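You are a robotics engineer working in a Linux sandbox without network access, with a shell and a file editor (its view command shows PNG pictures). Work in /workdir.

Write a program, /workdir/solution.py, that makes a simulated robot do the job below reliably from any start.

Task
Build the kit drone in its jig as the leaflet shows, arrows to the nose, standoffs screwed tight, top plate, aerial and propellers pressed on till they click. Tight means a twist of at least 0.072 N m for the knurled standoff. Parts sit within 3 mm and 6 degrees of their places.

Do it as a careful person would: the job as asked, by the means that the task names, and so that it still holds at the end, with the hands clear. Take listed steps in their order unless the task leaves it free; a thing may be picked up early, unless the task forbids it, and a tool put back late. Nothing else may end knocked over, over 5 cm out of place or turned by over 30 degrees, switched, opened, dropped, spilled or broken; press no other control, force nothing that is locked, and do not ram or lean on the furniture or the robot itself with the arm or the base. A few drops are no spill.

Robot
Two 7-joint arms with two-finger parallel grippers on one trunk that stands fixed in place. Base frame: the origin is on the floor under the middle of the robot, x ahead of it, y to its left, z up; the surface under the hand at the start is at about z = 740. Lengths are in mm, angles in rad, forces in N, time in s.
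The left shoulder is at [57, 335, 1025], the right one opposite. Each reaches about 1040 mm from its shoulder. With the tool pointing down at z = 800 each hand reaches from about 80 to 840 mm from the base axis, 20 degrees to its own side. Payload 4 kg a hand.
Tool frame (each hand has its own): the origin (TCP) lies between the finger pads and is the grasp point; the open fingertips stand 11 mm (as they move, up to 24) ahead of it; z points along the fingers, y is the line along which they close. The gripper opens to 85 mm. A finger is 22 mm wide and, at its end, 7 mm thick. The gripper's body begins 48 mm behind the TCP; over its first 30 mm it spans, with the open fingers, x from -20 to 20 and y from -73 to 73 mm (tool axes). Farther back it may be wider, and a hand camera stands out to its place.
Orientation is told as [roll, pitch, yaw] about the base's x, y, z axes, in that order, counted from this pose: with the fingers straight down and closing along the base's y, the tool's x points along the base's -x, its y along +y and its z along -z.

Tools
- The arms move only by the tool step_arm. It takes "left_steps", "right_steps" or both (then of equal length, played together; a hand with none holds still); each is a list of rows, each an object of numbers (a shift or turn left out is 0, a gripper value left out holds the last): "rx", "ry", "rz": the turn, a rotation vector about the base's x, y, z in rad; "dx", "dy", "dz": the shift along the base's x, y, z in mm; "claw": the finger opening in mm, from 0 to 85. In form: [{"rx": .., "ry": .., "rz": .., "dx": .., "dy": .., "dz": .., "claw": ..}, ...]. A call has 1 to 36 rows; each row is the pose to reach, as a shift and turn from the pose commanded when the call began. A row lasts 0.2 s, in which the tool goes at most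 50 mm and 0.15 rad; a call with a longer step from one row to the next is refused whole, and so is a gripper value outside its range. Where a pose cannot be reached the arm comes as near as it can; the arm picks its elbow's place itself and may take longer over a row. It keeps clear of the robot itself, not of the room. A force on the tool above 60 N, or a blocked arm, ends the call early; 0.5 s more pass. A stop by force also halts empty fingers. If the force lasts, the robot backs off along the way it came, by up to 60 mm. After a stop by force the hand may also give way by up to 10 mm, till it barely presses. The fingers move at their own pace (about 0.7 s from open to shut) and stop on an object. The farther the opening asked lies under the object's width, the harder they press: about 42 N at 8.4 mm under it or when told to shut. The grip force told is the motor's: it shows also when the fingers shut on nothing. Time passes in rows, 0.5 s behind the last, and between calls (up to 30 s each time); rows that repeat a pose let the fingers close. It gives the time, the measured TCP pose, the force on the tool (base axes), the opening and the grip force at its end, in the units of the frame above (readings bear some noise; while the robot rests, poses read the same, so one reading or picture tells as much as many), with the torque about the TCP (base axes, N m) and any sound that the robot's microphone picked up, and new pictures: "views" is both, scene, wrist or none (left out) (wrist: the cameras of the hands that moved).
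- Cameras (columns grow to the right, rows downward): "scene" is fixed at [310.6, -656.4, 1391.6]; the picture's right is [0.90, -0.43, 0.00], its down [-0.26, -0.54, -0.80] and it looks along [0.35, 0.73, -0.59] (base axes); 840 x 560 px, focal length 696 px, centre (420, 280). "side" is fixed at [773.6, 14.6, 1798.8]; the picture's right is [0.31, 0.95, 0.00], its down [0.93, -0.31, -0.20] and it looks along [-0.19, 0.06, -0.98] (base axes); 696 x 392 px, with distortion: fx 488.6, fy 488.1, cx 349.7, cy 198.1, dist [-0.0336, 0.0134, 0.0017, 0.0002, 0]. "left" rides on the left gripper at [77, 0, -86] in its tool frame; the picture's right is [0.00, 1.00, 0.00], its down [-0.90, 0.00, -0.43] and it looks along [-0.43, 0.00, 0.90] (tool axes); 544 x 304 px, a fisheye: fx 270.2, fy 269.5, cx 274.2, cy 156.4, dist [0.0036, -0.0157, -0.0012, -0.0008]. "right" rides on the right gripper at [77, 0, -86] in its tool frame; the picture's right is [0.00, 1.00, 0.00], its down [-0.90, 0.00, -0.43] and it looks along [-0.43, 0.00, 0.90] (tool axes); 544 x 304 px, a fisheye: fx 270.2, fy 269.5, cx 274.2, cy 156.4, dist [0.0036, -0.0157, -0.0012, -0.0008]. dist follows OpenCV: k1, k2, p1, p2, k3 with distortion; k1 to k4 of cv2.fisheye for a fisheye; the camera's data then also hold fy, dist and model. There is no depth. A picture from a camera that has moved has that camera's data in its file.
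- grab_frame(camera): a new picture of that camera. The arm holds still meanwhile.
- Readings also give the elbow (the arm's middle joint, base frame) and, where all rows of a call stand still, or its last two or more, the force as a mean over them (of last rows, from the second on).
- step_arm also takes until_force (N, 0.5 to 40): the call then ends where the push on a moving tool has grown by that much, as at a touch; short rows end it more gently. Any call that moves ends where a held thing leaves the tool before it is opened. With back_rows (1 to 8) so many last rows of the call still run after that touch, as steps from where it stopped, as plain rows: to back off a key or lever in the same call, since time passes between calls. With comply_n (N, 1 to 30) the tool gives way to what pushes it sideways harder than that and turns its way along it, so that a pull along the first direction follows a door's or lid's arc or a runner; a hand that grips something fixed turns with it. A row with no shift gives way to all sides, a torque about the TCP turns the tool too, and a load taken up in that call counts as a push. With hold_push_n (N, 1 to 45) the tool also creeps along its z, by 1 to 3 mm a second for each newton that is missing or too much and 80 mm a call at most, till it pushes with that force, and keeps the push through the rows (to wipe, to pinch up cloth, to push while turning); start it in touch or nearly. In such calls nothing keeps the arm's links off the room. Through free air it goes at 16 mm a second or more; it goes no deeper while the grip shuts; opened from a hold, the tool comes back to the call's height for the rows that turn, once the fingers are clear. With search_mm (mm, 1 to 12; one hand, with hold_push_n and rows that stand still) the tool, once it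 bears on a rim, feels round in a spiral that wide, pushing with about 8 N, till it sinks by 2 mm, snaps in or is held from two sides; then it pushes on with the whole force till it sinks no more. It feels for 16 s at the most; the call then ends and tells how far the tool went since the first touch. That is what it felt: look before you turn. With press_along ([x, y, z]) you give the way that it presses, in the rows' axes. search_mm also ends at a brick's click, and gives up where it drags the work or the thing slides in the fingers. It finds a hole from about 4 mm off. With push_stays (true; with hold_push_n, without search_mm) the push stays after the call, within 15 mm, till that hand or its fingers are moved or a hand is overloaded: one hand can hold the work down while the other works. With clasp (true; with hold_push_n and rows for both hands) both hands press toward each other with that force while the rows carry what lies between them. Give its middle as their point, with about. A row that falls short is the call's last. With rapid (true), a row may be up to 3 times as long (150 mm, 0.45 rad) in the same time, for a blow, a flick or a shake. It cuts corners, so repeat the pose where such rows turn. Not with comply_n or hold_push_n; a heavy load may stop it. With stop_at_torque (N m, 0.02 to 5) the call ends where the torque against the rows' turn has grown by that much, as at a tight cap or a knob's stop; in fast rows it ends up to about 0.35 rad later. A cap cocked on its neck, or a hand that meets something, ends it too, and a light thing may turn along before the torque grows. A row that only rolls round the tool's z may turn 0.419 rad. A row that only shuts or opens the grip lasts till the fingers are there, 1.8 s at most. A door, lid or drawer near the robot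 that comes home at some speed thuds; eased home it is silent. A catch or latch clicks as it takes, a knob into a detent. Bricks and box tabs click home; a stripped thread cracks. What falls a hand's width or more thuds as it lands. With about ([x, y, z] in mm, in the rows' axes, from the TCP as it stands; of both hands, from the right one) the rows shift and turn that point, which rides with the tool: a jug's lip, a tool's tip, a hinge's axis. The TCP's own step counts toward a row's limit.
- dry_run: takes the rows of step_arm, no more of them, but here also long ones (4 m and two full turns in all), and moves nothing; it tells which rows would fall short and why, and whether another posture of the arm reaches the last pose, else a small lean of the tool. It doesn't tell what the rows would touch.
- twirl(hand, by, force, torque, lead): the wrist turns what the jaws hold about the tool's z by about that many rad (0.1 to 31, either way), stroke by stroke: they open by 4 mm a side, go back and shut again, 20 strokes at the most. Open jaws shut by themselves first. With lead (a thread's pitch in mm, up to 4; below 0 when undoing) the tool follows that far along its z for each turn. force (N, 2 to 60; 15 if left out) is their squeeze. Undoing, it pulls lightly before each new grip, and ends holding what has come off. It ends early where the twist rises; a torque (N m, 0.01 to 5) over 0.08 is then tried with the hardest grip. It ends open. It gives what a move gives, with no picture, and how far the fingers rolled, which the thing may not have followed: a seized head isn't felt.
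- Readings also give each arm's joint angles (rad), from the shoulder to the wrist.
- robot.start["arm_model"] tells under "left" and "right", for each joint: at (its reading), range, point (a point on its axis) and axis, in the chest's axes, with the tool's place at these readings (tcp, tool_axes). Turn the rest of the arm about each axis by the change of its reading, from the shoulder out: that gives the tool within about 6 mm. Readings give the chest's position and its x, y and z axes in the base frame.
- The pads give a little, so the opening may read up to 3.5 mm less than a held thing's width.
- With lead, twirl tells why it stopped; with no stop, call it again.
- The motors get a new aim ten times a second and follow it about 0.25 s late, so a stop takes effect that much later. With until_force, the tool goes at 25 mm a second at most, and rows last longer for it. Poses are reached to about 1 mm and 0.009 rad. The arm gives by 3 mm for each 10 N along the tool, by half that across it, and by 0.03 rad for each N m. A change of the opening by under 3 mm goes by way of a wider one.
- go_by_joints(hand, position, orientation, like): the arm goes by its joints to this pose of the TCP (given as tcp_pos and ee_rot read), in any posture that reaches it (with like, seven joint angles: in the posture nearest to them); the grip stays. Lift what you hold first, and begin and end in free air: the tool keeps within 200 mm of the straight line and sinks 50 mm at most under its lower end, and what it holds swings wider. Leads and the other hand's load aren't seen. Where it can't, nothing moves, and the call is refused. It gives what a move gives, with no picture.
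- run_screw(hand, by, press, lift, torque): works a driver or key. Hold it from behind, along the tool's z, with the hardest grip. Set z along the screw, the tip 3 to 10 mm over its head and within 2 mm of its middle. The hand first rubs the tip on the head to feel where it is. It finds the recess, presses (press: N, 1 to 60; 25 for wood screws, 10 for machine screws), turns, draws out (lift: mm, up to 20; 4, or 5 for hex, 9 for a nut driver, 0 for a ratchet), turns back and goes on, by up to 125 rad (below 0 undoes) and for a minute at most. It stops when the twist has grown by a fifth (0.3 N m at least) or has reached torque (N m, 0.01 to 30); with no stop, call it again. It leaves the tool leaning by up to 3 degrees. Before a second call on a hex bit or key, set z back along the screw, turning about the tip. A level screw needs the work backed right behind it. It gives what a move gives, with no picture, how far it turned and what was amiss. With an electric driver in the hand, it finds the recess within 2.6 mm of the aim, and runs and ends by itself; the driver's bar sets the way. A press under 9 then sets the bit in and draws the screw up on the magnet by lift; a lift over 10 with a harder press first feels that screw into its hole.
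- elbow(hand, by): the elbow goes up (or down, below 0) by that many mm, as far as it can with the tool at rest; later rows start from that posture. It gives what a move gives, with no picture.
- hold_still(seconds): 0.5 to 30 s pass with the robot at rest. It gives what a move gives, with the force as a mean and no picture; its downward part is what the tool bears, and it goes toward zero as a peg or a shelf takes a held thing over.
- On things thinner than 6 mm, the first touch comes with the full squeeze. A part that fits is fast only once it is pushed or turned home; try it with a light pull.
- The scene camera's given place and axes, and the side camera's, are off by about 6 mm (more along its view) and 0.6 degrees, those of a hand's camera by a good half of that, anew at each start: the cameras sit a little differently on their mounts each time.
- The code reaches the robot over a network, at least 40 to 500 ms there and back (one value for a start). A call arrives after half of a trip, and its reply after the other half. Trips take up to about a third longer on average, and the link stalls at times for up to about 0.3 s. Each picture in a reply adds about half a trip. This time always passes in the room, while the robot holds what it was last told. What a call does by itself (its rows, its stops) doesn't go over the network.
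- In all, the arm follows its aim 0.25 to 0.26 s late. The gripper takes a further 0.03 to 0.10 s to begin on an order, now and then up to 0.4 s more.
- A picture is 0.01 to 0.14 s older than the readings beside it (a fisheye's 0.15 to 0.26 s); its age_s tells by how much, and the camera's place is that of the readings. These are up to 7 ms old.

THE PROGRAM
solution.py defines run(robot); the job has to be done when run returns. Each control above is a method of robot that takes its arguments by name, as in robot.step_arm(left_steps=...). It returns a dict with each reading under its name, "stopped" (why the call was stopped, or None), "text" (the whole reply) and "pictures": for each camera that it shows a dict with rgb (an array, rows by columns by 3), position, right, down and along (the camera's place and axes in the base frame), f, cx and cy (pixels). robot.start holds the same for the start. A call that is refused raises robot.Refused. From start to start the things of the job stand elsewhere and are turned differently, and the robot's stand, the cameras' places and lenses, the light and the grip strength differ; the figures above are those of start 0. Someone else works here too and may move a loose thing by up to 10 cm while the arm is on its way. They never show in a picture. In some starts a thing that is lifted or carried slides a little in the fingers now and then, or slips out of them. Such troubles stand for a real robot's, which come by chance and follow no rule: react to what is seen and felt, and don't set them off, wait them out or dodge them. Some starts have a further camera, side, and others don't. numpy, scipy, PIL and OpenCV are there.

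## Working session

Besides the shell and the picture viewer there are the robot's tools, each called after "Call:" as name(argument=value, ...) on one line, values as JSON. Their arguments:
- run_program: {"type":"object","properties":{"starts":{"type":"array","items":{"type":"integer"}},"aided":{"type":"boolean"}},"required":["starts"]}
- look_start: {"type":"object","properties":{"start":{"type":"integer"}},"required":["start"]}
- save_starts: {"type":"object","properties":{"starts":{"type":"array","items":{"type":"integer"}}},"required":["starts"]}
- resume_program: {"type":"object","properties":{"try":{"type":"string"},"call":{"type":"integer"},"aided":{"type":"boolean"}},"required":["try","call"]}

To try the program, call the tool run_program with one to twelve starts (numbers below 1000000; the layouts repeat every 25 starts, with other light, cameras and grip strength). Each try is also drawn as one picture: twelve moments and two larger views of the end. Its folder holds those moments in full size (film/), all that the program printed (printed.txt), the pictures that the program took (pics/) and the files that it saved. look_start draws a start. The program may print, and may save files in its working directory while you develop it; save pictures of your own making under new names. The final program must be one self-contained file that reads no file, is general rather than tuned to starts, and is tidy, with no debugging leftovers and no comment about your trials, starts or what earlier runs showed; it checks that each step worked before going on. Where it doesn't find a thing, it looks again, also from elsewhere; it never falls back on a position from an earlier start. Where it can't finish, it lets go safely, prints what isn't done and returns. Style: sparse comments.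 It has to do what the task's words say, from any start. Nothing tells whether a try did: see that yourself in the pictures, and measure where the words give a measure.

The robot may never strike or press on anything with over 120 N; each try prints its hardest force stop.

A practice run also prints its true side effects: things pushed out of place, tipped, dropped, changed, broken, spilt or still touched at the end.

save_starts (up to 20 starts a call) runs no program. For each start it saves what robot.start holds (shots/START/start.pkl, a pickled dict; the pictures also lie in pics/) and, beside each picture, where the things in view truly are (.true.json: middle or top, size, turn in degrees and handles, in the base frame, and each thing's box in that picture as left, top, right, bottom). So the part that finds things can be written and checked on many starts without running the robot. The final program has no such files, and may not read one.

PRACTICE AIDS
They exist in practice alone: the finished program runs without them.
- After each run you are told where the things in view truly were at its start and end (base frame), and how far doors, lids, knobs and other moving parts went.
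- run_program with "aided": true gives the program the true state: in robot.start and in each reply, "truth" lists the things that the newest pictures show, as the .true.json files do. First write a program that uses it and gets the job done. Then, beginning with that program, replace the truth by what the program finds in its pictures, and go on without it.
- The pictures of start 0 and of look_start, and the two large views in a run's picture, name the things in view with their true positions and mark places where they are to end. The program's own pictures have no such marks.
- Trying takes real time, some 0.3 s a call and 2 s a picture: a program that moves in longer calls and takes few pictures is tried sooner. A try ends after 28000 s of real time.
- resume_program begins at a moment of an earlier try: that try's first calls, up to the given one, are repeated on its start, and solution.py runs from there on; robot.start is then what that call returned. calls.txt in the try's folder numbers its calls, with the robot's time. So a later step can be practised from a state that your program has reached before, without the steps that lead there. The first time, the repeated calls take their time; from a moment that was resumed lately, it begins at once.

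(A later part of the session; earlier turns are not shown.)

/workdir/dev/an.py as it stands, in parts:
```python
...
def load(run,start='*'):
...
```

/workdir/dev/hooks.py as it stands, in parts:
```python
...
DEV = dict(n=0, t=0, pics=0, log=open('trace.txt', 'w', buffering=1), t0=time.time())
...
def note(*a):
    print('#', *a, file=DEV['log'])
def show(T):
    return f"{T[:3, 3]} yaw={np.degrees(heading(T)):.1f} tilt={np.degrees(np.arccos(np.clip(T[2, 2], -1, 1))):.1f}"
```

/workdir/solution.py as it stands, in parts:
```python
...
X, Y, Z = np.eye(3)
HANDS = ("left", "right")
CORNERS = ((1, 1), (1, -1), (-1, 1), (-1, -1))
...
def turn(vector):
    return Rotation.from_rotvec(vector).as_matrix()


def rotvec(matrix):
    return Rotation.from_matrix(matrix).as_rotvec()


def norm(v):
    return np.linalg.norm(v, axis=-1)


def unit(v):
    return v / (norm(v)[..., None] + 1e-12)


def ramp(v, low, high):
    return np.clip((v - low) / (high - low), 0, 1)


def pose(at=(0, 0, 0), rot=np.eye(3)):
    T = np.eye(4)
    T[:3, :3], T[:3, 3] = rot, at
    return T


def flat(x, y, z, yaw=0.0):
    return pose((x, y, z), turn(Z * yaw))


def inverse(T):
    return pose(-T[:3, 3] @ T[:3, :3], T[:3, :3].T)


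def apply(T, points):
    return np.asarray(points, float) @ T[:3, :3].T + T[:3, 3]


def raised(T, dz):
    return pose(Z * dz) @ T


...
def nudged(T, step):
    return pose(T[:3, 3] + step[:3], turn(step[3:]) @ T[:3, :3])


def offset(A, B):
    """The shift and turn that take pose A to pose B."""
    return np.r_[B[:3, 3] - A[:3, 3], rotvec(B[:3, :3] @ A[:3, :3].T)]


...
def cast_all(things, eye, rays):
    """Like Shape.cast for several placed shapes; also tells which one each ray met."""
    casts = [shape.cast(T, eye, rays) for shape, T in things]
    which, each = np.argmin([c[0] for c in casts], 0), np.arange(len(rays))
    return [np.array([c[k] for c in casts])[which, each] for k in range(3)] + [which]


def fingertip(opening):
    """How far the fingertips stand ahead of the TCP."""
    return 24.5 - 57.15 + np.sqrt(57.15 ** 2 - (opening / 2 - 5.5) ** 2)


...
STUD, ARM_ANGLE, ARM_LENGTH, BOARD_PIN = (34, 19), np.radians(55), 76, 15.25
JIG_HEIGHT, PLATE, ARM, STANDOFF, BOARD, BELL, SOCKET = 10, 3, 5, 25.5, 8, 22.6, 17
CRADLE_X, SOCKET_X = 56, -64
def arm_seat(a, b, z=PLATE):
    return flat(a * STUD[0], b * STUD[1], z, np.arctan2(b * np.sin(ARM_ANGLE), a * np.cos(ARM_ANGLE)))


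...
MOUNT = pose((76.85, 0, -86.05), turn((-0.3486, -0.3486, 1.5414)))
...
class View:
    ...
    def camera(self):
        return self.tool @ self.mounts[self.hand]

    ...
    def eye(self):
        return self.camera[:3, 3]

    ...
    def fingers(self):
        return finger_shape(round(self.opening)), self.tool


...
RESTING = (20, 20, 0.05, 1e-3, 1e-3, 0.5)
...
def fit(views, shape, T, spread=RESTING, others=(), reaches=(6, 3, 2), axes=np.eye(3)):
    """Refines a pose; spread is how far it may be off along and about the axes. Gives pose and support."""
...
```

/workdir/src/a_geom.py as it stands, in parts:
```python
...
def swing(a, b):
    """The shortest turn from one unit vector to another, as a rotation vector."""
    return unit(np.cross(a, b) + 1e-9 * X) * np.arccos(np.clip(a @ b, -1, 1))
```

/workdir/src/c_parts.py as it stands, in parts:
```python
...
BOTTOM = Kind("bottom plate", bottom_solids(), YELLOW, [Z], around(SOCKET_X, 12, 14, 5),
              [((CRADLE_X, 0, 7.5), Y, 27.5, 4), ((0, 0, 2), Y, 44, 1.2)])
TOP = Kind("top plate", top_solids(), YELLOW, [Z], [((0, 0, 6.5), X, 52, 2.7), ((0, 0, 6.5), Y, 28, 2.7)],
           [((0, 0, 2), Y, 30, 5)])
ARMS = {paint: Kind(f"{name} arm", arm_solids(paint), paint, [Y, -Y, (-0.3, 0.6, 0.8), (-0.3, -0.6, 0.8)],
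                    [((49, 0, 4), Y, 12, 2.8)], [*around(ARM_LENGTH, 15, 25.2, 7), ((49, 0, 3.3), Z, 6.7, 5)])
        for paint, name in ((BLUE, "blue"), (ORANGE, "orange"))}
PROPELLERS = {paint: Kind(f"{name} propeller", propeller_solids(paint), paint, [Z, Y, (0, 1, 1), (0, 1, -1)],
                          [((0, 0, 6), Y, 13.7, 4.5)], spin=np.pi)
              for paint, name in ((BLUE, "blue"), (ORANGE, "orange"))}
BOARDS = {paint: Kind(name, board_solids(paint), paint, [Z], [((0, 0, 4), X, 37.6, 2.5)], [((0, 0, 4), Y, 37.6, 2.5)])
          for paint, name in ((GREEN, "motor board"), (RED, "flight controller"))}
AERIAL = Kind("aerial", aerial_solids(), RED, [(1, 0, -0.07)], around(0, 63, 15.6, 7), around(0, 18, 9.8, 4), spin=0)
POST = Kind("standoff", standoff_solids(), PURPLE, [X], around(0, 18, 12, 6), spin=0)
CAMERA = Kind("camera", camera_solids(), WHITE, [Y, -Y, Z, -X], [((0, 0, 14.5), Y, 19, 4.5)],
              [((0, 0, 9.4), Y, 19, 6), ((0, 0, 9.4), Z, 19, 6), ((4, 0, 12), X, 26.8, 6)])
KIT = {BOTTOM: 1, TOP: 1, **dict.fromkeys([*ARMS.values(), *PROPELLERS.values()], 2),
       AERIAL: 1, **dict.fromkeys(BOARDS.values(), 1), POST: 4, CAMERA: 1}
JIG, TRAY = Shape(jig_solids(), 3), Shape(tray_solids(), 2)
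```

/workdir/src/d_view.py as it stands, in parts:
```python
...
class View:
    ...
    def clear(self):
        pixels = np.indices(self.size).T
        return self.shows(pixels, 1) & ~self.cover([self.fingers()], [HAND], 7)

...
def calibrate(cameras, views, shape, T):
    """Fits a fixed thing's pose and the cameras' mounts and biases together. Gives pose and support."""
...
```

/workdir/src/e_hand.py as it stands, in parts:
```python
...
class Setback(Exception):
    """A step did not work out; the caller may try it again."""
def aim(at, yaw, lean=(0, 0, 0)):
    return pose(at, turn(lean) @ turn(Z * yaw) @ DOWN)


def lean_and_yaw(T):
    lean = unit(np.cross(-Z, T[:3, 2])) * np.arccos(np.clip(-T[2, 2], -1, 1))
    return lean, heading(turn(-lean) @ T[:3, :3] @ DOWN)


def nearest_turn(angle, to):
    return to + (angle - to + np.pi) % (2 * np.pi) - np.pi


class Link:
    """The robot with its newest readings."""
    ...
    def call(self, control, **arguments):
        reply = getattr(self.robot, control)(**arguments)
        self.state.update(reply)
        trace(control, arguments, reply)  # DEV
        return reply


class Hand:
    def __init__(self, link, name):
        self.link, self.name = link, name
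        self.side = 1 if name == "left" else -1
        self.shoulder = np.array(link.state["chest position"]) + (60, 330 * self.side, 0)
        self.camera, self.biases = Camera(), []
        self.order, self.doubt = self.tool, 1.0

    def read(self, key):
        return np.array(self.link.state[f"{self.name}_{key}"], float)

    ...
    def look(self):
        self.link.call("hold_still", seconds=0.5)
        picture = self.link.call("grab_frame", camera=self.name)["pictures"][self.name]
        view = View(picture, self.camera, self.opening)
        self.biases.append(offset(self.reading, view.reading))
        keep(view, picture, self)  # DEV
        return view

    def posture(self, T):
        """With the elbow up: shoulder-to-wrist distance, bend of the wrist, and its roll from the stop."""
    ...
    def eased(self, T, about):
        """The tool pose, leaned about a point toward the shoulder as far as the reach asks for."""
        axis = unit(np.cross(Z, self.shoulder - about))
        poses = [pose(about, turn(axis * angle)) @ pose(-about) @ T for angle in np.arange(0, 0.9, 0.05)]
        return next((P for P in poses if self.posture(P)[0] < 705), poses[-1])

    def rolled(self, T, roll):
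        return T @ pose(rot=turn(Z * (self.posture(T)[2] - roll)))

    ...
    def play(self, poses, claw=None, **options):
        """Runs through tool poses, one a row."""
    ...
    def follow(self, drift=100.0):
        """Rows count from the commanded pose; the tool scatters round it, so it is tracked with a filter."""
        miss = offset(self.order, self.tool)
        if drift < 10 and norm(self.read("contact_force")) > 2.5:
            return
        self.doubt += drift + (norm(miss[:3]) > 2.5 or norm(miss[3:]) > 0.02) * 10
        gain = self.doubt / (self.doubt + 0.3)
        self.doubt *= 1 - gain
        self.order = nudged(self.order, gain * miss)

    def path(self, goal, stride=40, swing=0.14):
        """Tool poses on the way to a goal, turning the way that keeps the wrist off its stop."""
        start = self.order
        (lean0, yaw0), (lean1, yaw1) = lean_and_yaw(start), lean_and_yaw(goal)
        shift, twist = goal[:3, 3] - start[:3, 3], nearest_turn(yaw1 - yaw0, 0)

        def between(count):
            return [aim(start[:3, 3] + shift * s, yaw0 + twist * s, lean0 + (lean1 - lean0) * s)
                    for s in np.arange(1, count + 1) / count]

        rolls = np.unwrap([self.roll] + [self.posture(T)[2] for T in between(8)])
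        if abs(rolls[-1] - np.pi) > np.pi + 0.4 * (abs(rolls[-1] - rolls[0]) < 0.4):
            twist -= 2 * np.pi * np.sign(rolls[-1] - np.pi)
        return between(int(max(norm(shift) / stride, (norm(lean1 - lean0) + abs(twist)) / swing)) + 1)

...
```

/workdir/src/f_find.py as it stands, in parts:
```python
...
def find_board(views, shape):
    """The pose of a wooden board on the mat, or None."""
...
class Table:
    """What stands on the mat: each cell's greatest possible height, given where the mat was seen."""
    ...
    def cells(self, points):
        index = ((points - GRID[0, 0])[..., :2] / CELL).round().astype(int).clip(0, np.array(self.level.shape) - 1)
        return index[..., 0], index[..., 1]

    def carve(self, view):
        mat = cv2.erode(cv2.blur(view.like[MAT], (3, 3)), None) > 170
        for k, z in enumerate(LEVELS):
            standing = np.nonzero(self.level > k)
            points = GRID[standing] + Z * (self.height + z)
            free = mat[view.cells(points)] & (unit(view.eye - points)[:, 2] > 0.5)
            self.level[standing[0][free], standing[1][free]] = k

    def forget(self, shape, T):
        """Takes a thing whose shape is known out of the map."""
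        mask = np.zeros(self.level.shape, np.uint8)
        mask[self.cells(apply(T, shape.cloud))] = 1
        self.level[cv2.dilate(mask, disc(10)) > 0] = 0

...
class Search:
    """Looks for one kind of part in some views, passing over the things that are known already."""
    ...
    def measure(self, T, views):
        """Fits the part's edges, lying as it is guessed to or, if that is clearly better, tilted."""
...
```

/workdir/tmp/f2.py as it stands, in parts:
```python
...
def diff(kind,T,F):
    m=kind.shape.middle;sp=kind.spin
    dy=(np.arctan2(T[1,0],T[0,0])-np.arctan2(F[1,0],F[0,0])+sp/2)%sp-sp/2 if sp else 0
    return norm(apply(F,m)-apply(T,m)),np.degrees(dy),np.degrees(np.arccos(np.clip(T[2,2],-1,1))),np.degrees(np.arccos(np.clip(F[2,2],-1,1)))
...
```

```bash
cd /workdir && python3 - <<'E'
p='src/e_hand.py';s=open(p).read()
a=s.index('    def path(')
s=s[:a]+'''    def path(self, *goals, stride=40):
        """Tool poses on the way through some goals, turning the way that keeps the wrist off its stop."""
        start, roll, poses = self.order, self.roll, []
        for goal in goals:
            (lean0, yaw0), (lean1, yaw1) = lean_and_yaw(start), lean_and_yaw(goal)
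            shift, twist = goal[:3, 3] - start[:3, 3], nearest_turn(yaw1 - yaw0, 0)

            def between(count):
                return [aim(start[:3, 3] + shift * s, yaw0 + twist * s, lean0 + (lean1 - lean0) * s)
                        for s in np.arange(1, count + 1) / count]

            before, roll = roll, np.unwrap([roll] + [self.posture(T)[2] for T in between(8)])[-1]
            if abs(roll - np.pi) > np.pi + 0.4 * (abs(roll - before) < 0.4):
                back = 2 * np.pi * np.sign(roll - np.pi)
                twist, roll = twist - back, roll - back
            poses += between(int(np.ceil(max(norm(shift) / stride, (norm(lean1 - lean0) + abs(twist)) / 0.14) - 1e-6)))
            start = goal
        return poses or [start]

    def move(self, *goals, claw=None, stride=40, **options):
        poses = self.path(*goals, stride=stride)
        for first in range(0, len(poses), 36):
            reply = self.play(poses[first:first + 36], None if first else claw, **options)
            if reply["stopped"]:
                break
        return reply

    def near(self, goal, shift, angle):
        miss = offset(self.tool, goal)
        return norm(miss[:3]) < shift and norm(miss[3:]) < angle

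    def grip(self, opening):
        return self.play([self.order] * 2, opening)


def hand_boxes(narrow, wide):
    """Boxes round the hand, as low and high corners, while its opening goes from wide to narrow."""
    tip, inner, outer = fingertip(narrow), narrow / 2, wide / 2
    boxes = [(-20, 20, -73, 73, -78, -45), (-38, 38, -42, 42, -140, -75), (40, 103, -16, 16, -135, -77),
             (-57, -38, -20, 20, -138, -92), (-48, 48, -48, 48, -330, -135), (40, 92, -47, 47, -180, -138)]
    for s, (half, thick, back) in itertools.product((1, -1), ((11.2, 7.5, 0), (8, 10.5, 7), (8, 15, 17), (20, 33, 39))):
        boxes.append((-half, half, s * inner, s * (outer + thick), -48, tip - back))
    return np.sort(np.reshape(boxes, (-1, 3, 2)), 2).transpose(0, 2, 1)


def box_corners(boxes):
    return np.concatenate([boxes[:, pick, range(3)] for pick in itertools.product((0, 1), repeat=3)])


def gap(boxes, T, points):
    """How far the nearest of the points is from boxes placed at T; below zero inside one."""
    local = apply(inverse(T), points)
    local = local[((local > boxes.min((0, 1)) - 20) & (local < boxes.max((0, 1)) + 20)).all(1)].T
    outside = [abs(local[k] - boxes[:, :, k].mean(1)[:, None]) - np.diff(boxes[:, :, k]) / 2 for k in range(3)]
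    return np.max(outside, 0).min(initial=20)
'''
s=s.replace("        self.order, self.doubt = self.tool, 1.0\n","        self.order, self.doubt, self.load = self.tool, 1.0, None\n        self.park = aim((300, 470 * self.side, 960), 0)\n")
open(p,'w').write(s)
E
cat > src/g_bench.py <<'E'


# ---------------------------------------------------------------- the workbench as it is known

SURVEY = ((360, 120), (360, 370), (560, 420), (760, 420), (770, 270), (760, 110), (560, 150))


class Part:
    def __init__(self, kind, T):
        self.kind, self.pose, self.fitted, self.tried = kind, T, False, []

    @property
    def middle(self):
        return apply(self.pose, self.kind.shape.middle)

    @property
    def upright(self):
        return self.pose[2, 2] > 0.995


class Bench:
    """Keeps track of where things are, and moves the hands among them."""

    def __init__(self, robot):
        self.link = Link(robot)
        self.hands = [Hand(self.link, name) for name in HANDS]
        self.boards, self.parts, self.table, self.rough = [], [], None, np.zeros((0, 3))
        self.floor = TABLE

    def things(self, but=None):
        held = [hand.load.part for hand in self.hands if hand.load]
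        return self.boards + [(p.kind.shape, p.pose) for p in self.parts if p is not but and p not in held]

    def cloud(self, but=None):
        return np.concatenate([np.zeros((0, 3))] + [apply(T, shape.cloud) for shape, T in self.things(but)])

    def other(self, hand):
        return self.hands[hand is self.hands[0]]

    def park(self, hand):
        if not hand.near(hand.park, 30, 4):
            self.travel(hand, aim(hand.park[:3, 3], lean_and_yaw(hand.rolled(hand.park, hand.roll))[1]))

    def travel(self, hand, goal, claw=None):
        """Goes up, across and down, as low as is safe, drawing back first if something tall is in the way."""
        boxes = hand_boxes(0, max(hand.opening, claw or 0))
        if hand.load:
            corners = apply(hand.load.held, hand.load.part.kind.shape.corners)
            boxes = np.r_[boxes, [[corners.min(0), corners.max(0)]]]
        points = np.r_[self.cloud(), self.rough]
        points, routes = points[points[:, 2] > self.floor + 25], []
        for height, back in itertools.product((50, 75, 100, 130), (0, 120, 240)):
            ends = [raised(T, max(0, self.floor + height - apply(T, box_corners(boxes))[:, 2].min()))
                    for T in (hand.order, goal)]
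            line = max(T[0, 3] for T in ends) - back
            route = [ends[0], *(pose(X * min(0, max(line, 450) - T[0, 3])) @ T for T in ends), ends[1]]
            way = hand.path(*route, stride=25)[len(hand.path(ends[0], stride=25)) - 1:]
            room = min(gap(boxes, T, points) for T in way)
            routes.append((min(room, 15) - height / 50 - back / 100, route))
            if room > 15:
                break
        reply = hand.move(*max(routes, key=lambda route: route[0])[1], goal, claw=claw, stride=30 if hand.load else 45)
        if reply["stopped"]:
            raise Setback(f"the {hand.name} hand was stopped: {reply['stopped']}")
        if not hand.near(goal, 1.6, 0.015):
            hand.move(goal)

    def look_at(self, hand, point, earlier=(), distance=80, roll=None):
        """A picture of a point, from another side than the earlier views."""
        self.park(self.other(hand))
        points, boxes, options = np.r_[self.cloud(), self.rough], hand_boxes(85, 85), []
        points = points[points[:, 2] > self.floor + 25]
        for lean, turned in itertools.product((0, 0.3, 0.55), np.arange(0.5, 6, 0.4)):
            T = aim(point, 0, unit(np.cross(Z, hand.shoulder - point)) * lean)
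            T = hand.eased(hand.rolled(T, turned) @ pose(Z * -distance), point)
            sight = unit(apply(T, MOUNT[:3, 3]) - point)
            fresh = min([norm(sight - unit(view.eye - point)) for view in earlier], default=1)
            cost = (min(hand.strain(T), 9) + lean + 0.25 * abs(turned - (hand.roll if roll is None else roll))
                    + 3 * ramp(fresh, 0.55, 0) + 2 * ramp(sight[2], 0.85, 0.5) + 4 * ramp(gap(boxes, T, points), 18, -20))
            options.append((cost, T))
        self.travel(hand, min(options, key=lambda option: option[0])[1], None if hand.load else 85)
        return hand.look()

    def look_twice(self, hand, point, distance=80, roll=None):
        first = self.look_at(hand, point, (), distance, None if roll is None else roll + np.copysign(1.3, hand.roll - roll))
        return [first, self.look_at(hand, point, [first], distance, roll)]

    def nearest_hand(self, point):
        return min(self.hands, key=lambda hand: norm(hand.shoulder - point) + 60 * hand.near(hand.park, 30, 4))

    def overview(self, shift):
        views = []
        for hand in self.hands:
            self.park(self.other(hand))
            for x, y in SURVEY:
                point = np.array([x, (y + shift) * hand.side, self.floor])
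                self.travel(hand, hand.eased(aim(point + Z * 165, 0), point), 85)
                views.append(hand.look())
        return views

    def set_up(self):
        """Finds the jig, calibrates both cameras on it, and finds the parts."""
        views, jig = [], None
        for shift in (0, -60):
            if jig is None:
                views += self.overview(shift)
                jig = find_board(views, JIG)
        if jig is None:
            raise Setback("the jig was not found")
        self.boards, middle = [(JIG, jig)], jig[:3, 3]
        for hand in self.hands[::-1]:
            self.park(self.other(hand))
            for k, distance in enumerate((150, 70, 100, 70, 150, 70, 150)):
                T = aim(middle, 0, unit(np.cross(Z, hand.shoulder - middle)) * 0.5 * (1 - k % 2))
                self.travel(hand, hand.eased(hand.rolled(T, 0.7 + 0.81 * k) @ pose((-25, 0, -distance)), middle))
                views.append(hand.look())
        self.jig, support = calibrate([hand.camera for hand in self.hands], views, JIG, jig)
        note("jig", show(self.jig), support)  # DEV
        if support < 0.4:
            raise Setback("the cameras could not be calibrated on the jig")
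        self.boards, self.floor = [(JIG, self.jig)], self.jig[2, 3] - JIG_HEIGHT
        for hand in self.hands:
            hand.order = nudged(hand.order, hand.camera.bias)
        tray = find_board(views, TRAY)
        if tray is not None:
            views += self.look_twice(self.nearest_hand(tray[:3, 3]), tray[:3, 3], 130)
            tray[2, 3] = self.floor - TRAY.corners[:, 2].min()
            self.boards.append((TRAY, fit(views[-2:], TRAY, tray)[0]))
        self.take_stock(views)

    def take_stock(self, views):
        """Maps the table anew and finds all the parts that are still loose."""
        self.table = Table(views, self.floor, self.boards)
        self.parts = [part for part in self.parts if part.fitted]
        for kind, count in KIT.items():
            count -= sum(part.kind is kind for part in self.parts)
            for score, T in Search(kind, views, self.things(), self.table).run(count) if count else ():
                note("stock", kind.name, f"{score:.2f}", show(T))  # DEV
                if score > LIKELY:
                    self.parts.append(Part(kind, T))
        for shape, T in self.things():
            self.table.forget(shape, T)
        self.rough = self.table.cloud()

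    def rest(self, part, views):
        """Lets a measured part stand exactly on the surface that it is on."""
        shape, T = part.kind.shape, part.pose
        if not part.kind.spin and T[2, 2] < 0.995:
            T = T @ flat(0, 0, 0, np.arctan2(T[2, 1], T[2, 0]))
        if abs(T[2, 2]) > 0.995:
            T = nudged(T, np.r_[0, 0, 0, swing(T[:3, 2], Z * np.sign(T[2, 2]))])
            low, middle = apply(T, shape.corners)[:, 2].min(), apply(T, shape.middle)
            depth = cast_all(self.boards, middle + (3.5, 0, 60), -Z[None])[0][0]
            drop = max(self.floor, middle[2] + 60 - depth) - low
            spread = RESTING if abs(drop) < 1.8 else LEVEL
            T = fit(views, shape, raised(T, drop * (spread is RESTING)), spread, self.beside(part), (3, 2))[0]
        part.pose = T

    def beside(self, part):
        return [(shape, T) for shape, T in self.things(part)
                if norm(apply(T, shape.cloud) - part.middle).min() < part.kind.shape.radius + 25]

    def spot(self, part, views, near):
        search = Search(part.kind, views, self.things(part), self.table)
        finds = search.run(1, part.middle if near else None) + ([search.measure(part.pose, views)] if near else [])
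        score, T = max(finds, key=lambda find: find[0], default=(0, part.pose))
        note("spot", part.kind.name, near, f"{score:.2f}", show(T), offset(part.pose, T)[:3])  # DEV
        if score > LIKELY:
            part.pose = T
        return score

    def locate(self, part, hand, roll=None):
        """Measures a part from close by; if it has gone, looks round for it. Gives the views."""
        views = self.look_twice(hand, part.middle, roll=roll)
        score = self.spot(part, views, True)
        if score < SURE:
            views.append(self.look_at(hand, part.middle, views))
            score = self.spot(part, views, True)
        if score < LIKELY:
            if self.spot(part, self.look_twice(hand, part.middle, 170), False) < LIKELY:
                self.parts.remove(part)
            raise Setback(f"the {part.kind.name} was not where it had been")
        self.rest(part, views)
        for view in views:
            self.table.carve(view)
        self.table.forget(part.kind.shape, part.pose)
        self.rough = self.table.cloud()
        return views

    def free_spots(self, part, count=3):
        """Places on the bare mat, near the part and in easy reach, that have room for it and the fingers."""
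        taken = (self.table.level > 0) | self.table.boards
        taken[self.table.cells(self.cloud(part))] = True
        room = ndimage.distance_transform_edt(~taken) * CELL - part.kind.shape.radius
        far = np.max([norm(GRID[..., :2] - hand.shoulder[:2]) for hand in self.hands], 0)
        cost = (np.maximum(45 - room, 0) ** 2 / 100 + np.maximum(far - 690, 0) / 20
                + np.maximum(360 - GRID[..., 0], 0) / 50 + norm(GRID[..., :2] - part.middle[:2]) / 500)
        spots = []
        for _ in range(count):
            spots.append(GRID.reshape(-1, 3)[cost.argmin()] + Z * self.floor)
            cost[norm(GRID[..., :2] - spots[-1][:2]) < 80] = np.inf
        return spots
E
cat > src/h_build.py <<'E'


# ---------------------------------------------------------------- taking hold

PITCHES = (0, 0.15, -0.15, 0.3, -0.3, 0.45, -0.45, 0.62, -0.62, 0.785, -0.785)


class Grip:
    """A hand's hold on a part; held is the part's pose in the tool frame."""

    def __init__(self, part, held, width, cost):
        self.part, self.held, self.width, self.cost = part, held, width, cost

    def tool(self, T):
        return T @ inverse(self.held)


def pinches(part, sites, T):
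    """The grips on a part that lies at T."""
    shape = part.kind.shape
    floor = apply(T, shape.corners)[:, 2].min() + 1.2
    for (middle, axis, width, bite), sign, pitch in itertools.product(sites, (1, -1), PITCHES):
        y, at = sign * T[:3, :3] @ axis, apply(T, middle)
        if abs(y[2]) > 0.62:
            continue
        z = unit(y * y[2] - Z)
        R = np.column_stack([np.cross(y, z), y, z]) @ turn(Y * pitch)
        for corner in (7, 0) if abs(pitch) > 0.7 else (7,):
            tip = at + R @ (corner * np.clip(R[2, 0] / 0.6, -1, 1), 0, bite)
            lowest = tip[2] - 11.2 * abs(R[2, 0])
            tip += z / z[2] * max(at[2] + bite * z[2] - lowest, floor - lowest + (width / 2 + 11) * abs(y[2]))
            held = inverse(pose(tip - R[:, 2] * fingertip(width), R)) @ T
            if gap(hand_boxes(width + 2, width + 7), inverse(held), shape.cloud) > 0:
                hidden = ramp(-apply(held, shape.middle)[0], 10, 60)
                again = sum(ramp(norm(rotvec(held[:3, :3] @ old[:3, :3].T)), 0.6, 0) for old in part.tried)
                yield Grip(part, held, width, 1.2 * abs(pitch) + 2 * abs(y[2]) + hidden + again)


class Room:
    """Judges tool poses by the arm's reach and by the room that the things about leave for the hand."""

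    def __init__(self, bench, part, places):
        self.floor, self.rough, self.known = bench.floor, bench.rough, {}
        cloud = bench.cloud(part)
        self.cloud = cloud[np.min([norm(cloud - T[:3, 3]) for T in places], 0) < 90 + 2 * (cloud[:, 2] - self.floor)]

    def judge(self, T, width):
        """The cost of opening the fingers here, and how wide to open them."""
        key = (width, *T.round(2).ravel())
        if key not in self.known:
            self.known[key] = np.inf, width + 7
            cloud = self.cloud[norm(self.cloud - T[:3, 3]) < 160]
            for extra, cost in ((14, 0), (10, 0.1), (7, 0.3), (4, 1)):
                boxes = hand_boxes(width + 2, width + extra)
                if apply(T, box_corners(boxes))[:, 2].min() > self.floor + 0.4 and gap(boxes, T, cloud) > 0.3:
                    tight = 1.5 * ramp(gap(boxes, T, cloud - 3 * Z), 3, 0)
                    cost += tight + 1.5 * ramp(gap(boxes[:6], T, self.rough), 12, -30)
                    cost += 0.5 * ramp(gap(boxes[6:], T, self.rough), 3, -4)
                    self.known[key] = min(self.known[key], (cost, width + extra))
                    if not tight:
                        break
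        return self.known[key]

    def cost(self, hand, T, width):
        strain = max(hand.strain(T), hand.strain(raised(T, 30))) + 3 * ramp(T[1, 3] * hand.side, -180, -330)
        return strain + self.judge(T, width)[0] if strain < np.inf else strain


def plan(bench, part, sites, goals):
    """The easiest hand, grip and goal for taking a part to one of some poses, or None."""
    room, grips = Room(bench, part, [part.pose, *goals]), list(pinches(part, sites, part.pose))
    starts = [(grip.cost + room.cost(hand, grip.tool(part.pose), grip.width) + 0.1 * hand.near(hand.park, 30, 4), hand, grip)
              for hand in bench.hands for grip in grips]
    least, best = np.inf, None
    for cost, hand, grip in sorted(starts, key=lambda start: start[0]):
        roll = hand.posture(grip.tool(part.pose))[2]
        cost += 0.03 * abs(roll - hand.roll)
        for goal in goals if cost < least else ():
            T = grip.tool(goal)
            total = cost + 0.03 * abs(hand.posture(T)[2] - roll) + 3 * ramp(T[2, 2], -0.75, -0.5)
            if total < least and T[2, 2] < -0.5:
                total += room.cost(hand, T, grip.width)
                if total < least:
                    least, best = total, (hand, grip, goal)
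    if best:  # DEV
        note("plan", part.kind.name, best[0].name, f"{least:.2f} {best[1].cost:.2f} w={best[1].width}")  # DEV
    return best


def layings(shape, spots, rest=np.eye(3)):
    """Poses of a shape laid on each of the spots, turned every way."""
    lying = pose(np.r_[-(rest @ shape.middle)[:2], -(shape.corners @ rest[2]).min()], rest)
    return [flat(*spot, yaw) @ lying for spot in spots for yaw in np.arange(12) * np.pi / 6]


def stray(shape, A, B):
    """How far any corner of a shape is moved from pose A to pose B."""
    return norm(apply(A, shape.corners) - apply(B, shape.corners)).max()


# ---------------------------------------------------------------- building

PECKS = [(0, 0), (0, 0)] + [(r * np.cos(a), r * np.sin(a)) for r in (1.3, 2.4) for a in np.arange(6) * 2.4 + r]


class Seat:
    """A part's place in the jig. Below rim above it the part meets its guides; below engaged it is in them."""

    def __init__(self, kind, place, rim, engaged, force):
        self.kind, self.place, self.rim, self.engaged, self.force = kind, place, rim, engaged, force
        self.clicks = kind in (TOP, AERIAL, *PROPELLERS.values())


def build_order():
    paint = {corner: BLUE if corner[0] == corner[1] else ORANGE for corner in CORNERS}
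    return [Seat(BOTTOM, pose(), 6, 1.5, 6),
            *(Seat(ARMS[paint[c]], arm_seat(*c), 15.7, 2, 12) for c in CORNERS),
            *(Seat(POST, arm_seat(*c, PLATE + ARM), 10.7, 6.2, 6) for c in CORNERS),
            Seat(BOARDS[GREEN], pose(Z * PLATE), 18.7, 2, 10),
            Seat(BOARDS[RED], pose(Z * (PLATE + BOARD)), 10.7, 2, 10),
            Seat(CAMERA, pose((CRADLE_X, 0, PLATE)), 8.5, 2, 6),
            Seat(TOP, pose(Z * (PLATE + ARM + STANDOFF + 0.5)), 6.5, 3, 8),
            Seat(AERIAL, pose((SOCKET_X, 0, SOCKET - 9)), 9, 7.4, 4),
            *(Seat(PROPELLERS[paint[c]], arm_seat(*c) @ pose((ARM_LENGTH, 0, BELL)), 10.7, 6.5, 4)
              for c in sorted(CORNERS, key=lambda c: paint[c] == BLUE))]


class Builder(Bench):
    def holding(self, hand):
        return abs(hand.opening - hand.load.width) < 4

    def close_on(self, hand, grip):
        """Shuts the fingers on a part and notes how it lies in them."""
        hand.grip(grip.width - 9)
        if abs(hand.opening - grip.width) > 3.5:
            raise Setback(f"the fingers did not close well on the {grip.part.kind.name}")
        miss = offset(grip.held, inverse(hand.tool) @ grip.part.pose)
        grip.held = inverse(hand.tool) @ grip.part.pose
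        grip.held[1, 3] -= miss[1]
        hand.load = grip

    def pick(self, hand, grip):
        part, shape = grip.part, grip.part.kind.shape
        T = grip.tool(part.pose)
        self.park(self.other(hand))
        self.travel(hand, raised(T, 50), Room(self, part, [part.pose]).judge(T, grip.width)[1])
        view = hand.look()
        seen, support = fit([view], shape, part.pose, RESTING, self.beside(part), (4, 2))
        note("hover", part.kind.name, f"{support:.2f}", offset(part.pose, seen) * DEG)  # DEV
        if support < 0.2 or norm(apply(seen, shape.middle) - part.middle) > 2.5:
            raise Setback(f"the {part.kind.name} has moved")
        part.tried.append(grip.held)
        if hand.move(T, stride=5, until_force=4)["stopped"] and not hand.near(T, 2, 0.03):
            raise Setback(f"a finger met something beside the {part.kind.name}")
        self.close_on(hand, grip)
        grip.lay, grip.first = part.pose[:3, :3], self.in_hand(hand)
        if hand.move(raised(hand.order, 25), stride=5, until_force=15)["stopped"] or not self.holding(hand):
            raise Setback(f"the {part.kind.name} did not come up")

    def in_hand(self, hand):
        """The held part's pose in the tool frame, as the hand's own camera shows it."""
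        view, grip = hand.look(), hand.load
        T, support = fit([view], grip.part.kind.shape, view.tool @ grip.held, (2, 1, 0.03, 0.003, 0.1, 0.1),
                         reaches=(6, 3, 2), axes=view.tool[:3, :3])
        note("inhand", grip.part.kind.name, f"{support:.2f}", offset(grip.held, inverse(view.tool) @ T) * DEG, view.n)  # DEV
        DEV['held'](view.n, grip.part.kind.name, grip.held)  # DEV
        return inverse(view.tool) @ T

    def let_go(self, hand):
        grip = hand.load
        grip.part.pose, hand.load = hand.tool @ grip.held, None
        hand.grip(Room(self, grip.part, [grip.part.pose]).judge(raised(hand.tool, 1), grip.width)[1])
        hand.move(raised(hand.order, 35), stride=12)

    def ease_off(self, hand):
        """Takes the push off the tool, which has been bent up and outward by it."""
        push = hand.read("contact_force")[2]
        if push > 2:
            hand.play([raised(hand.order, 0.6 * push)])

    def put_down(self, hand, goal):
        T = hand.load.tool(goal)
        self.travel(hand, raised(T, 20))
        hand.move(raised(T, -1), stride=2.5, until_force=3)
        self.ease_off(hand)
        self.let_go(hand)

    def lay_aside(self, hand):
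        """Puts what the hand holds on a free spot, upright if it can."""
        grip, shape = hand.load, hand.load.part.kind.shape
        grip.part.pose = hand.tool @ grip.held
        spots = self.free_spots(grip.part)
        goals = layings(shape, spots) + layings(shape, spots, grip.lay)
        room = Room(self, grip.part, goals)
        self.put_down(hand, min(goals, key=lambda T: min(room.cost(hand, raised(grip.tool(T), 3), grip.width), 20)
                                - 2 * T[2, 2] + 0.1 * abs(hand.posture(grip.tool(T))[2] - hand.roll)))

    def fetch(self, part):
        """Brings a part that is awkward to take onto a free spot, upright."""
        way = plan(self, part, part.kind.fetches, layings(part.kind.shape, self.free_spots(part)))
        if way is None:
            raise Setback(f"there is no way to take the {part.kind.name}")
        hand, grip, goal = way
        self.pick(hand, grip)
        self.put_down(hand, goal)
        part.tried.clear()

    def insert(self, hand, seat, goal):
        """Lowers the held part into its guides, feeling for them if it lands on their rim. Tells if it clicked."""
        grip = hand.load
        T = grip.tool(goal)
        self.travel(hand, raised(T, seat.rim + 12))
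        now = self.in_hand(hand)
        note("slide", f"{stray(seat.kind.shape, grip.first, now):.2f}")  # DEV
        for shift in PECKS:
            P = pose((*shift, 0)) @ T
            hand.move(raised(P, seat.rim + 3), stride=4, until_force=seat.force)
            reply = hand.move(raised(P, -3), stride=1.2, until_force=seat.force)
            if not self.holding(hand):
                raise Setback(f"the {seat.kind.name} slipped out of the fingers")
            height = offset(T, hand.tool)[2]
            note("peck", seat.kind.name, np.array(shift), offset(T, hand.tool)[:3], hand.read("contact_force"), reply.get("heard"))  # DEV
            if height < seat.engaged or seat.clicks and clicked(reply):
                return clicked(reply)
            hand.move(raised(P, seat.rim + 3))
        raise Setback(f"the {seat.kind.name} did not go in")

    def press(self, hand, most=21):
        """Pushes straight down in small steps until there is a click."""
        spot = hand.tool[:2, 3]
        for _ in range(14):
            force = hand.read("contact_force")
            if force[2] > most:
                break
            shift = (spot - hand.tool[:2, 3] + 0.3 * force[:2] * (norm(force[:2]) > 1.5)
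                     - 0.6 * unit(spot - hand.shoulder[:2]) * (force[2] > 2))
            if clicked(hand.play([pose((*shift, -3)) @ hand.order])):
                return True
        return False

    def screw(self, part, goal):
        """Spins a standoff down its stud in long strokes, then tightens it."""
        T = aim(goal[:3, 3] + Z * (15 + fingertip(12)), 0)
        hand = min(self.hands, key=lambda h: h.strain(h.rolled(T, np.pi)) + 0.3 * h.near(h.park, 30, 4))
        T = hand.rolled(T, 2 * np.pi - 0.5)
        self.park(self.other(hand))
        self.travel(hand, raised(T, 30), 22)
        if hand.move(T, stride=5, until_force=4)["stopped"] and not hand.near(T, 2, 0.03):
            raise Setback("a finger met something beside the standoff")
        stroke = [hand.order @ flat(0, 0, 0, 0.405 * k) for k in range(14)]
        for count in range(12):
            if hand.play([hand.order @ inverse(stroke[0]) @ P for P in stroke], 8.5, stop_at_torque=0.04)["stopped"]:
                break
            hand.play([pose(offset(hand.order, T)[:3] * (k == 0)) @ hand.order for k in (0,)], 19)
            hand.play([hand.order @ inverse(stroke[-1]) @ P for P in stroke[-2::-1]])
        reply = self.link.call("twirl", hand=hand.name, by=10, force=20, torque=0.11, lead=0.8)
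        note("screw", count, reply["stopped"])  # DEV
        hand.follow()
        hand.move(raised(hand.order, 35), stride=12)
        return "torque asked" in reply["text"]

    def inspect(self, part, goal):
        """Measures a placed part, and tells whether it sits where it should."""
        point = apply(goal, part.kind.shape.middle)
        hand = self.nearest_hand(point)
        views = self.look_twice(hand, point)
        score, T = Search(part.kind, views, self.things(part), self.table).measure(goal, views)
        miss = offset(goal, T) * [1, 1, 1, 1, 1, bool(part.kind.spin)]
        note("inspect", part.kind.name, f"{score:.2f}", miss * DEG)  # DEV
        part.pose = T
        return score > LIKELY and norm(miss[:3]) < 2 and norm(miss[3:]) < 0.09

    def target(self, seat):
        """A seat's pose on the table; a propeller's follows its motor, which is measured anew."""
        goal = self.jig @ seat.place
        if seat.kind in PROPELLERS.values():
            arm = min((p for p in self.parts if p.kind in ARMS.values()), key=lambda p: norm(p.middle - goal[:3, 3]))
            views = self.look_twice(self.nearest_hand(goal[:3, 3]), goal[:3, 3], 70)
            arm.pose = fit(views, arm.kind.shape, arm.pose, LEVEL, self.beside(arm))[0]
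            note("motor", offset(goal, arm.pose @ pose((ARM_LENGTH, 0, BELL))) * DEG)  # DEV
            goal[:2, 3] = apply(arm.pose, (ARM_LENGTH, 0, BELL))[:2]
        return goal

    def attempt(self, seat, goal):
        """One try at filling a seat. Tells whether it is filled."""
        kind = seat.kind
        goals = [goal @ flat(0, 0, 0, yaw) for yaw in np.arange(0, 6.2, kind.spin or np.pi / 8)]
        loose = [part for part in self.parts if part.kind is kind and not part.fitted]
        if not loose:
            self.take_stock(self.overview(self.random.uniform(-50, 20)))
            return False
        part = min(loose, key=lambda p: norm(p.middle - goal[:3, 3]))
        way = plan(self, part, kind.grips, goals)
        hand = way[0] if way else self.nearest_hand(part.middle)
        self.locate(part, hand, hand.posture(way[1].tool(part.pose))[2] if way else None)
        way = part.upright and plan(self, part, kind.grips, goals)
        if not way:
            self.fetch(part)
            return False
        hand, grip, goal = way
        self.pick(hand, grip)
        fast = self.insert(hand, seat, goal) or not seat.clicks or self.press(hand)
        self.ease_off(hand)
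        self.let_go(hand)
        if kind is POST:
            fast = self.screw(part, goal)
        part.fitted = self.inspect(part, goal) and fast
        return part.fitted

    def recover(self):
        """Leaves both hands empty and clear of the work."""
        for hand in self.hands:
            if hand.load and not self.holding(hand):
                part = hand.load.part
                part.pose, hand.load = hand.tool @ hand.load.held, None
                part.pose[2, 3] = self.floor + 5
            if hand.load:
                self.lay_aside(hand)
            elif hand.tool[2, 3] < self.floor + 110:
                hand.grip(hand.opening + 6)
                hand.move(raised(hand.order, 40), stride=12)

    def install(self, seat):
        goal = self.target(seat)
        for _ in range(4):
            try:
                if self.attempt(seat, goal):
                    return True
            except Setback as setback:
                print(f"Trying again: {setback}.")
                note("SETBACK", setback)  # DEV
                self.recover()
        return False


def clicked(reply):
    return any(sound in str(reply.get("heard")) for sound in ("snap", "click"))


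def run(robot):
    builder = Builder(robot)
    builder.random = np.random.default_rng(0)
    if not restore(builder):  # DEV
        builder.set_up()
    for k, seat in enumerate(build_order()):
        if k < sum(p.fitted for p in builder.parts):  # DEV
            continue  # DEV
        checkpoint(builder, k)  # DEV
        if not builder.install(seat):
            print("not done:", seat.kind.name)
            break
    for hand in builder.hands:
        builder.park(hand)
    print("done", sum(p.fitted for p in builder.parts), DEV['t'], time.time() - DEV['t0'], time.process_time())  # DEV
E
cat >> dev/hooks.py <<'E'
DEG = np.array([1, 1, 1, 57.3, 57.3, 57.3])
def _held(*a):
    with open('held.pkl', 'ab') as f: pickle.dump(a, f)
DEV['held'] = _held
RESTORE = None
def checkpoint(b, k):
    note('CHECKPOINT', k, 'call', DEV['n'], 't', DEV['t'])
    pickle.dump(dict(jig=b.jig, floor=b.floor, boards=[T for _, T in b.boards], table=b.table.__dict__,
                     parts=[(p.kind.name, p.pose, p.fitted) for p in b.parts], state={k: v for k, v in b.link.state.items() if k != 'pictures'},
                     hands=[(h.camera.__dict__, h.biases, h.order, h.doubt) for h in b.hands]), open(f'cp{k}.pkl', 'wb'))
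def restore(b):
    if not RESTORE: return False
    d = pickle.load(open(RESTORE, 'rb'))
    b.jig, b.floor, b.boards = d['jig'], d['floor'], list(zip((JIG, TRAY), d['boards']))
    b.table = Table.__new__(Table); b.table.__dict__.update(d['table']); b.rough = b.table.cloud()
    for n, T, f in d['parts']:
        b.parts.append(Part(next(k for k in KIT if k.name == n), T)); b.parts[-1].fitted = f
    for h, (c, bi, o, do) in zip(b.hands, d['hands']):
        h.camera.__dict__.update(c); h.biases = bi; h.order, h.doubt = (o, do) if h.near(o, 3, .03) else (h.tool, 1.0)
    return True
_link = Link.__init__
def _init(self, robot):
    _link(self, robot)
    if RESTORE: self.state = {**pickle.load(open(RESTORE, 'rb'))['state'], **self.state}
Link.__init__ = _init
E
cat > dev/mk.sh <<'E'
#!/bin/bash
# dev build: mk.sh [checkpoint file] [extra file]
cd /workdir; cat src/*.py dev/hooks.py > solution.py
[ -n "$1" ] && echo "RESTORE = '/workdir/runs/$1'" >> solution.py
[ -n "$2" ] && cat $2 >> solution.py
python3 -c "import ast;ast.parse(open('solution.py').read())"; python3 -m pyflakes solution.py 2>/dev/null | head
E
bash dev/mk.sh; grep -h "twirl" runs/01[0-5]*/trace.txt | tail -1 | cut -c1-900; grep -h "stop_at_torque" runs/01[0-5]*/trace.txt | tail -1 | cut -c1-700
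```

```text
108 t=797.5 twirl left n=0 {'by': 10, 'force': 20, 'torque': 0.11, 'lead': 0.8} p=[645.0, 89.3, 796.7] r=[-0.003, 0.005, -2.234] F=[0.2, 0.1, 0.2] M=[0.02, -0.01, 0.01] o=18.2 g=0.2 fingers rolled: 0.297 | strokes: 2 | stopped: the twist at the wrist rose to the torque asked for
107 t=785.9 step_arm left n=14 {'stop_at_torque': 0.04} d=[0 0 0] claw=8.5 p=[645.4, 89.4, 796.8] r=[-0.004, 0.004, -1.831] F=[-2.2, -0.1, 0.2] M=[-0.02, 0.02, -0.01] o=11.4 g=11.7 q=[0.586, 1.03, 0.466, 1.058, -0.435, 1.147, -1.454] stopped in row 5 (left hand): the torque grew by the amount asked; the commanded pose is now the measured one
```

Call:
run_program(starts=[101,124])

```text
start 101: the program ran to its end; ended at 1668 s after 906 calls; force stops 0; side effects: none; picture: runs/018_start101/film.png
truly, at the start (base frame, mm): bottom plate middle [708.0, 100.0, 751.0], turned 17.0 degrees; motor arm middle [413.0, 211.0, 756.0], turned -159.0 degrees; motor arm middle [356.0, -89.0, 756.0], turned -94.0 degrees; motor arm middle [586.0, 151.0, 756.0], turned -75.0 degrees; motor arm middle [492.0, 301.0, 756.0], turned -169.0 degrees; motor board middle [391.0, 121.0, 744.0], turned 36.0 degrees; flight controller middle [746.0, 267.0, 744.0], turned -111.0 degrees; flight camera middle [806.0, 222.0, 749.0], turned -174.0 degrees; knurled standoff middle [793.0, -331.0, 756.0], turned 37.0 degrees; knurled standoff middle [572.0, 78.0, 756.0], turned 77.0 degrees; knurled standoff middle [402.0, -402.0, 756.0], turned -180.0 degrees; knurled standoff middle [618.0, -219.0, 756.0], turned 44.0 degrees; top plate middle [725.0, -162.0, 756.0], turned -3.0 degrees; plug-in aerial middle [721.0, -315.0, 784.0], turned -90.0 degrees; push-on propeller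 middle [515.0, -320.0, 761.0], turned -90.0 degrees; push-on propeller middle [477.0, -320.0, 761.0], turned -90.0 degrees
truly, at the end (base frame, mm): bottom plate middle [554.0, -77.0, 767.0], turned -91.0 degrees; motor arm middle [608.0, -130.0, 775.0], turned -55.0 degrees; motor arm middle [492.0, -129.0, 775.0], turned -126.0 degrees; motor arm middle [495.0, -23.0, 775.0], turned 122.0 degrees; motor arm middle [610.0, -25.0, 775.0], turned 53.0 degrees; motor board middle [551.0, -77.0, 763.0], turned -91.0 degrees; flight controller middle [551.0, -77.0, 771.0], turned -91.0 degrees; flight camera middle [491.0, -76.0, 768.0], turned -91.0 degrees; knurled standoff middle [585.0, -96.0, 780.0], turned 84.0 degrees; knurled standoff middle [517.0, -57.0, 780.0], turned 51.0 degrees; knurled standoff middle [585.0, -58.0, 780.0], turned -161.0 degrees; knurled standoff middle [517.0, -95.0, 780.0], turned 34.0 degrees; top plate middle [543.0, -77.0, 795.0], turned -91.0 degrees; plug-in aerial middle [615.0, -78.0, 799.0], turned -68.0 degrees; push-on propeller middle [476.0, 7.0, 787.0], turned -56.0 degrees; push-on propeller middle [472.0, -157.0, 787.0], turned -126.0 degrees
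Trying again: the fingers did not close well on the blue propeller.
Trying again: the blue propeller did not come up.
not done: blue propeller
done 17 1667.9 1478.0535674095154 70.545109561

start 124: the program ran to its end; ended at 1602 s after 817 calls; force stops 0; side effects: none; picture: runs/018_start124/film.png
truly, at the start (base frame, mm): bottom plate middle [772.0, 129.0, 751.0], turned -2.0 degrees; motor arm middle [444.0, 119.0, 756.0], turned -83.0 degrees; motor arm middle [481.0, 452.0, 756.0], turned -176.0 degrees; motor arm middle [798.0, 401.0, 756.0], turned 51.0 degrees; motor arm middle [655.0, 358.0, 756.0], turned -165.0 degrees; motor board middle [671.0, 293.0, 744.0], turned -96.0 degrees; flight controller middle [741.0, 260.0, 744.0], turned 176.0 degrees; flight camera middle [639.0, 227.0, 749.0], turned 20.0 degrees; knurled standoff middle [672.0, -196.0, 762.0], turned -179.0 degrees; knurled standoff middle [474.0, -68.0, 756.0], turned 156.0 degrees; knurled standoff middle [413.0, -244.0, 756.0], turned -64.0 degrees; knurled standoff middle [463.0, 34.0, 756.0], turned 102.0 degrees; top plate middle [776.0, -20.0, 756.0], turned 0.0 degrees; plug-in aerial middle [771.0, -165.0, 784.0], turned -90.0 degrees; push-on propeller middle [565.0, -170.0, 761.0], turned -90.0 degrees; push-on propeller middle [527.0, -170.0, 761.0], turned -90.0 degrees
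truly, at the end (base frame, mm): bottom plate middle [614.0, 70.0, 761.0], turned -90.0 degrees; motor arm middle [554.0, 123.0, 769.0], turned 125.0 degrees; motor arm middle [668.0, 124.0, 769.0], turned 57.0 degrees; motor arm middle [669.0, 18.0, 769.0], turned -55.0 degrees; motor arm middle [554.0, 18.0, 769.0], turned -125.0 degrees; motor board middle [612.0, 70.0, 757.0], turned -90.0 degrees; flight controller middle [612.0, 70.0, 765.0], turned -90.0 degrees; flight camera middle [552.0, 70.0, 763.0], turned -90.0 degrees; knurled standoff middle [645.0, 51.0, 774.0], turned 173.0 degrees; knurled standoff middle [577.0, 89.0, 774.0], turned 156.0 degrees; knurled standoff middle [645.0, 89.0, 774.0], turned 6.0 degrees; knurled standoff middle [577.0, 51.0, 774.0], turned 94.0 degrees; top plate middle [603.0, 70.0, 789.0], turned -90.0 degrees; plug-in aerial middle [675.0, 70.0, 793.0], turned -67.0 degrees; push-on propeller middle [534.0, 152.0, 781.0], turned -56.0 degrees; push-on propeller middle [534.0, -11.0, 781.0], turned -125.0 degrees
done 18 1601.7 1404.320662021637 69.55842805
```

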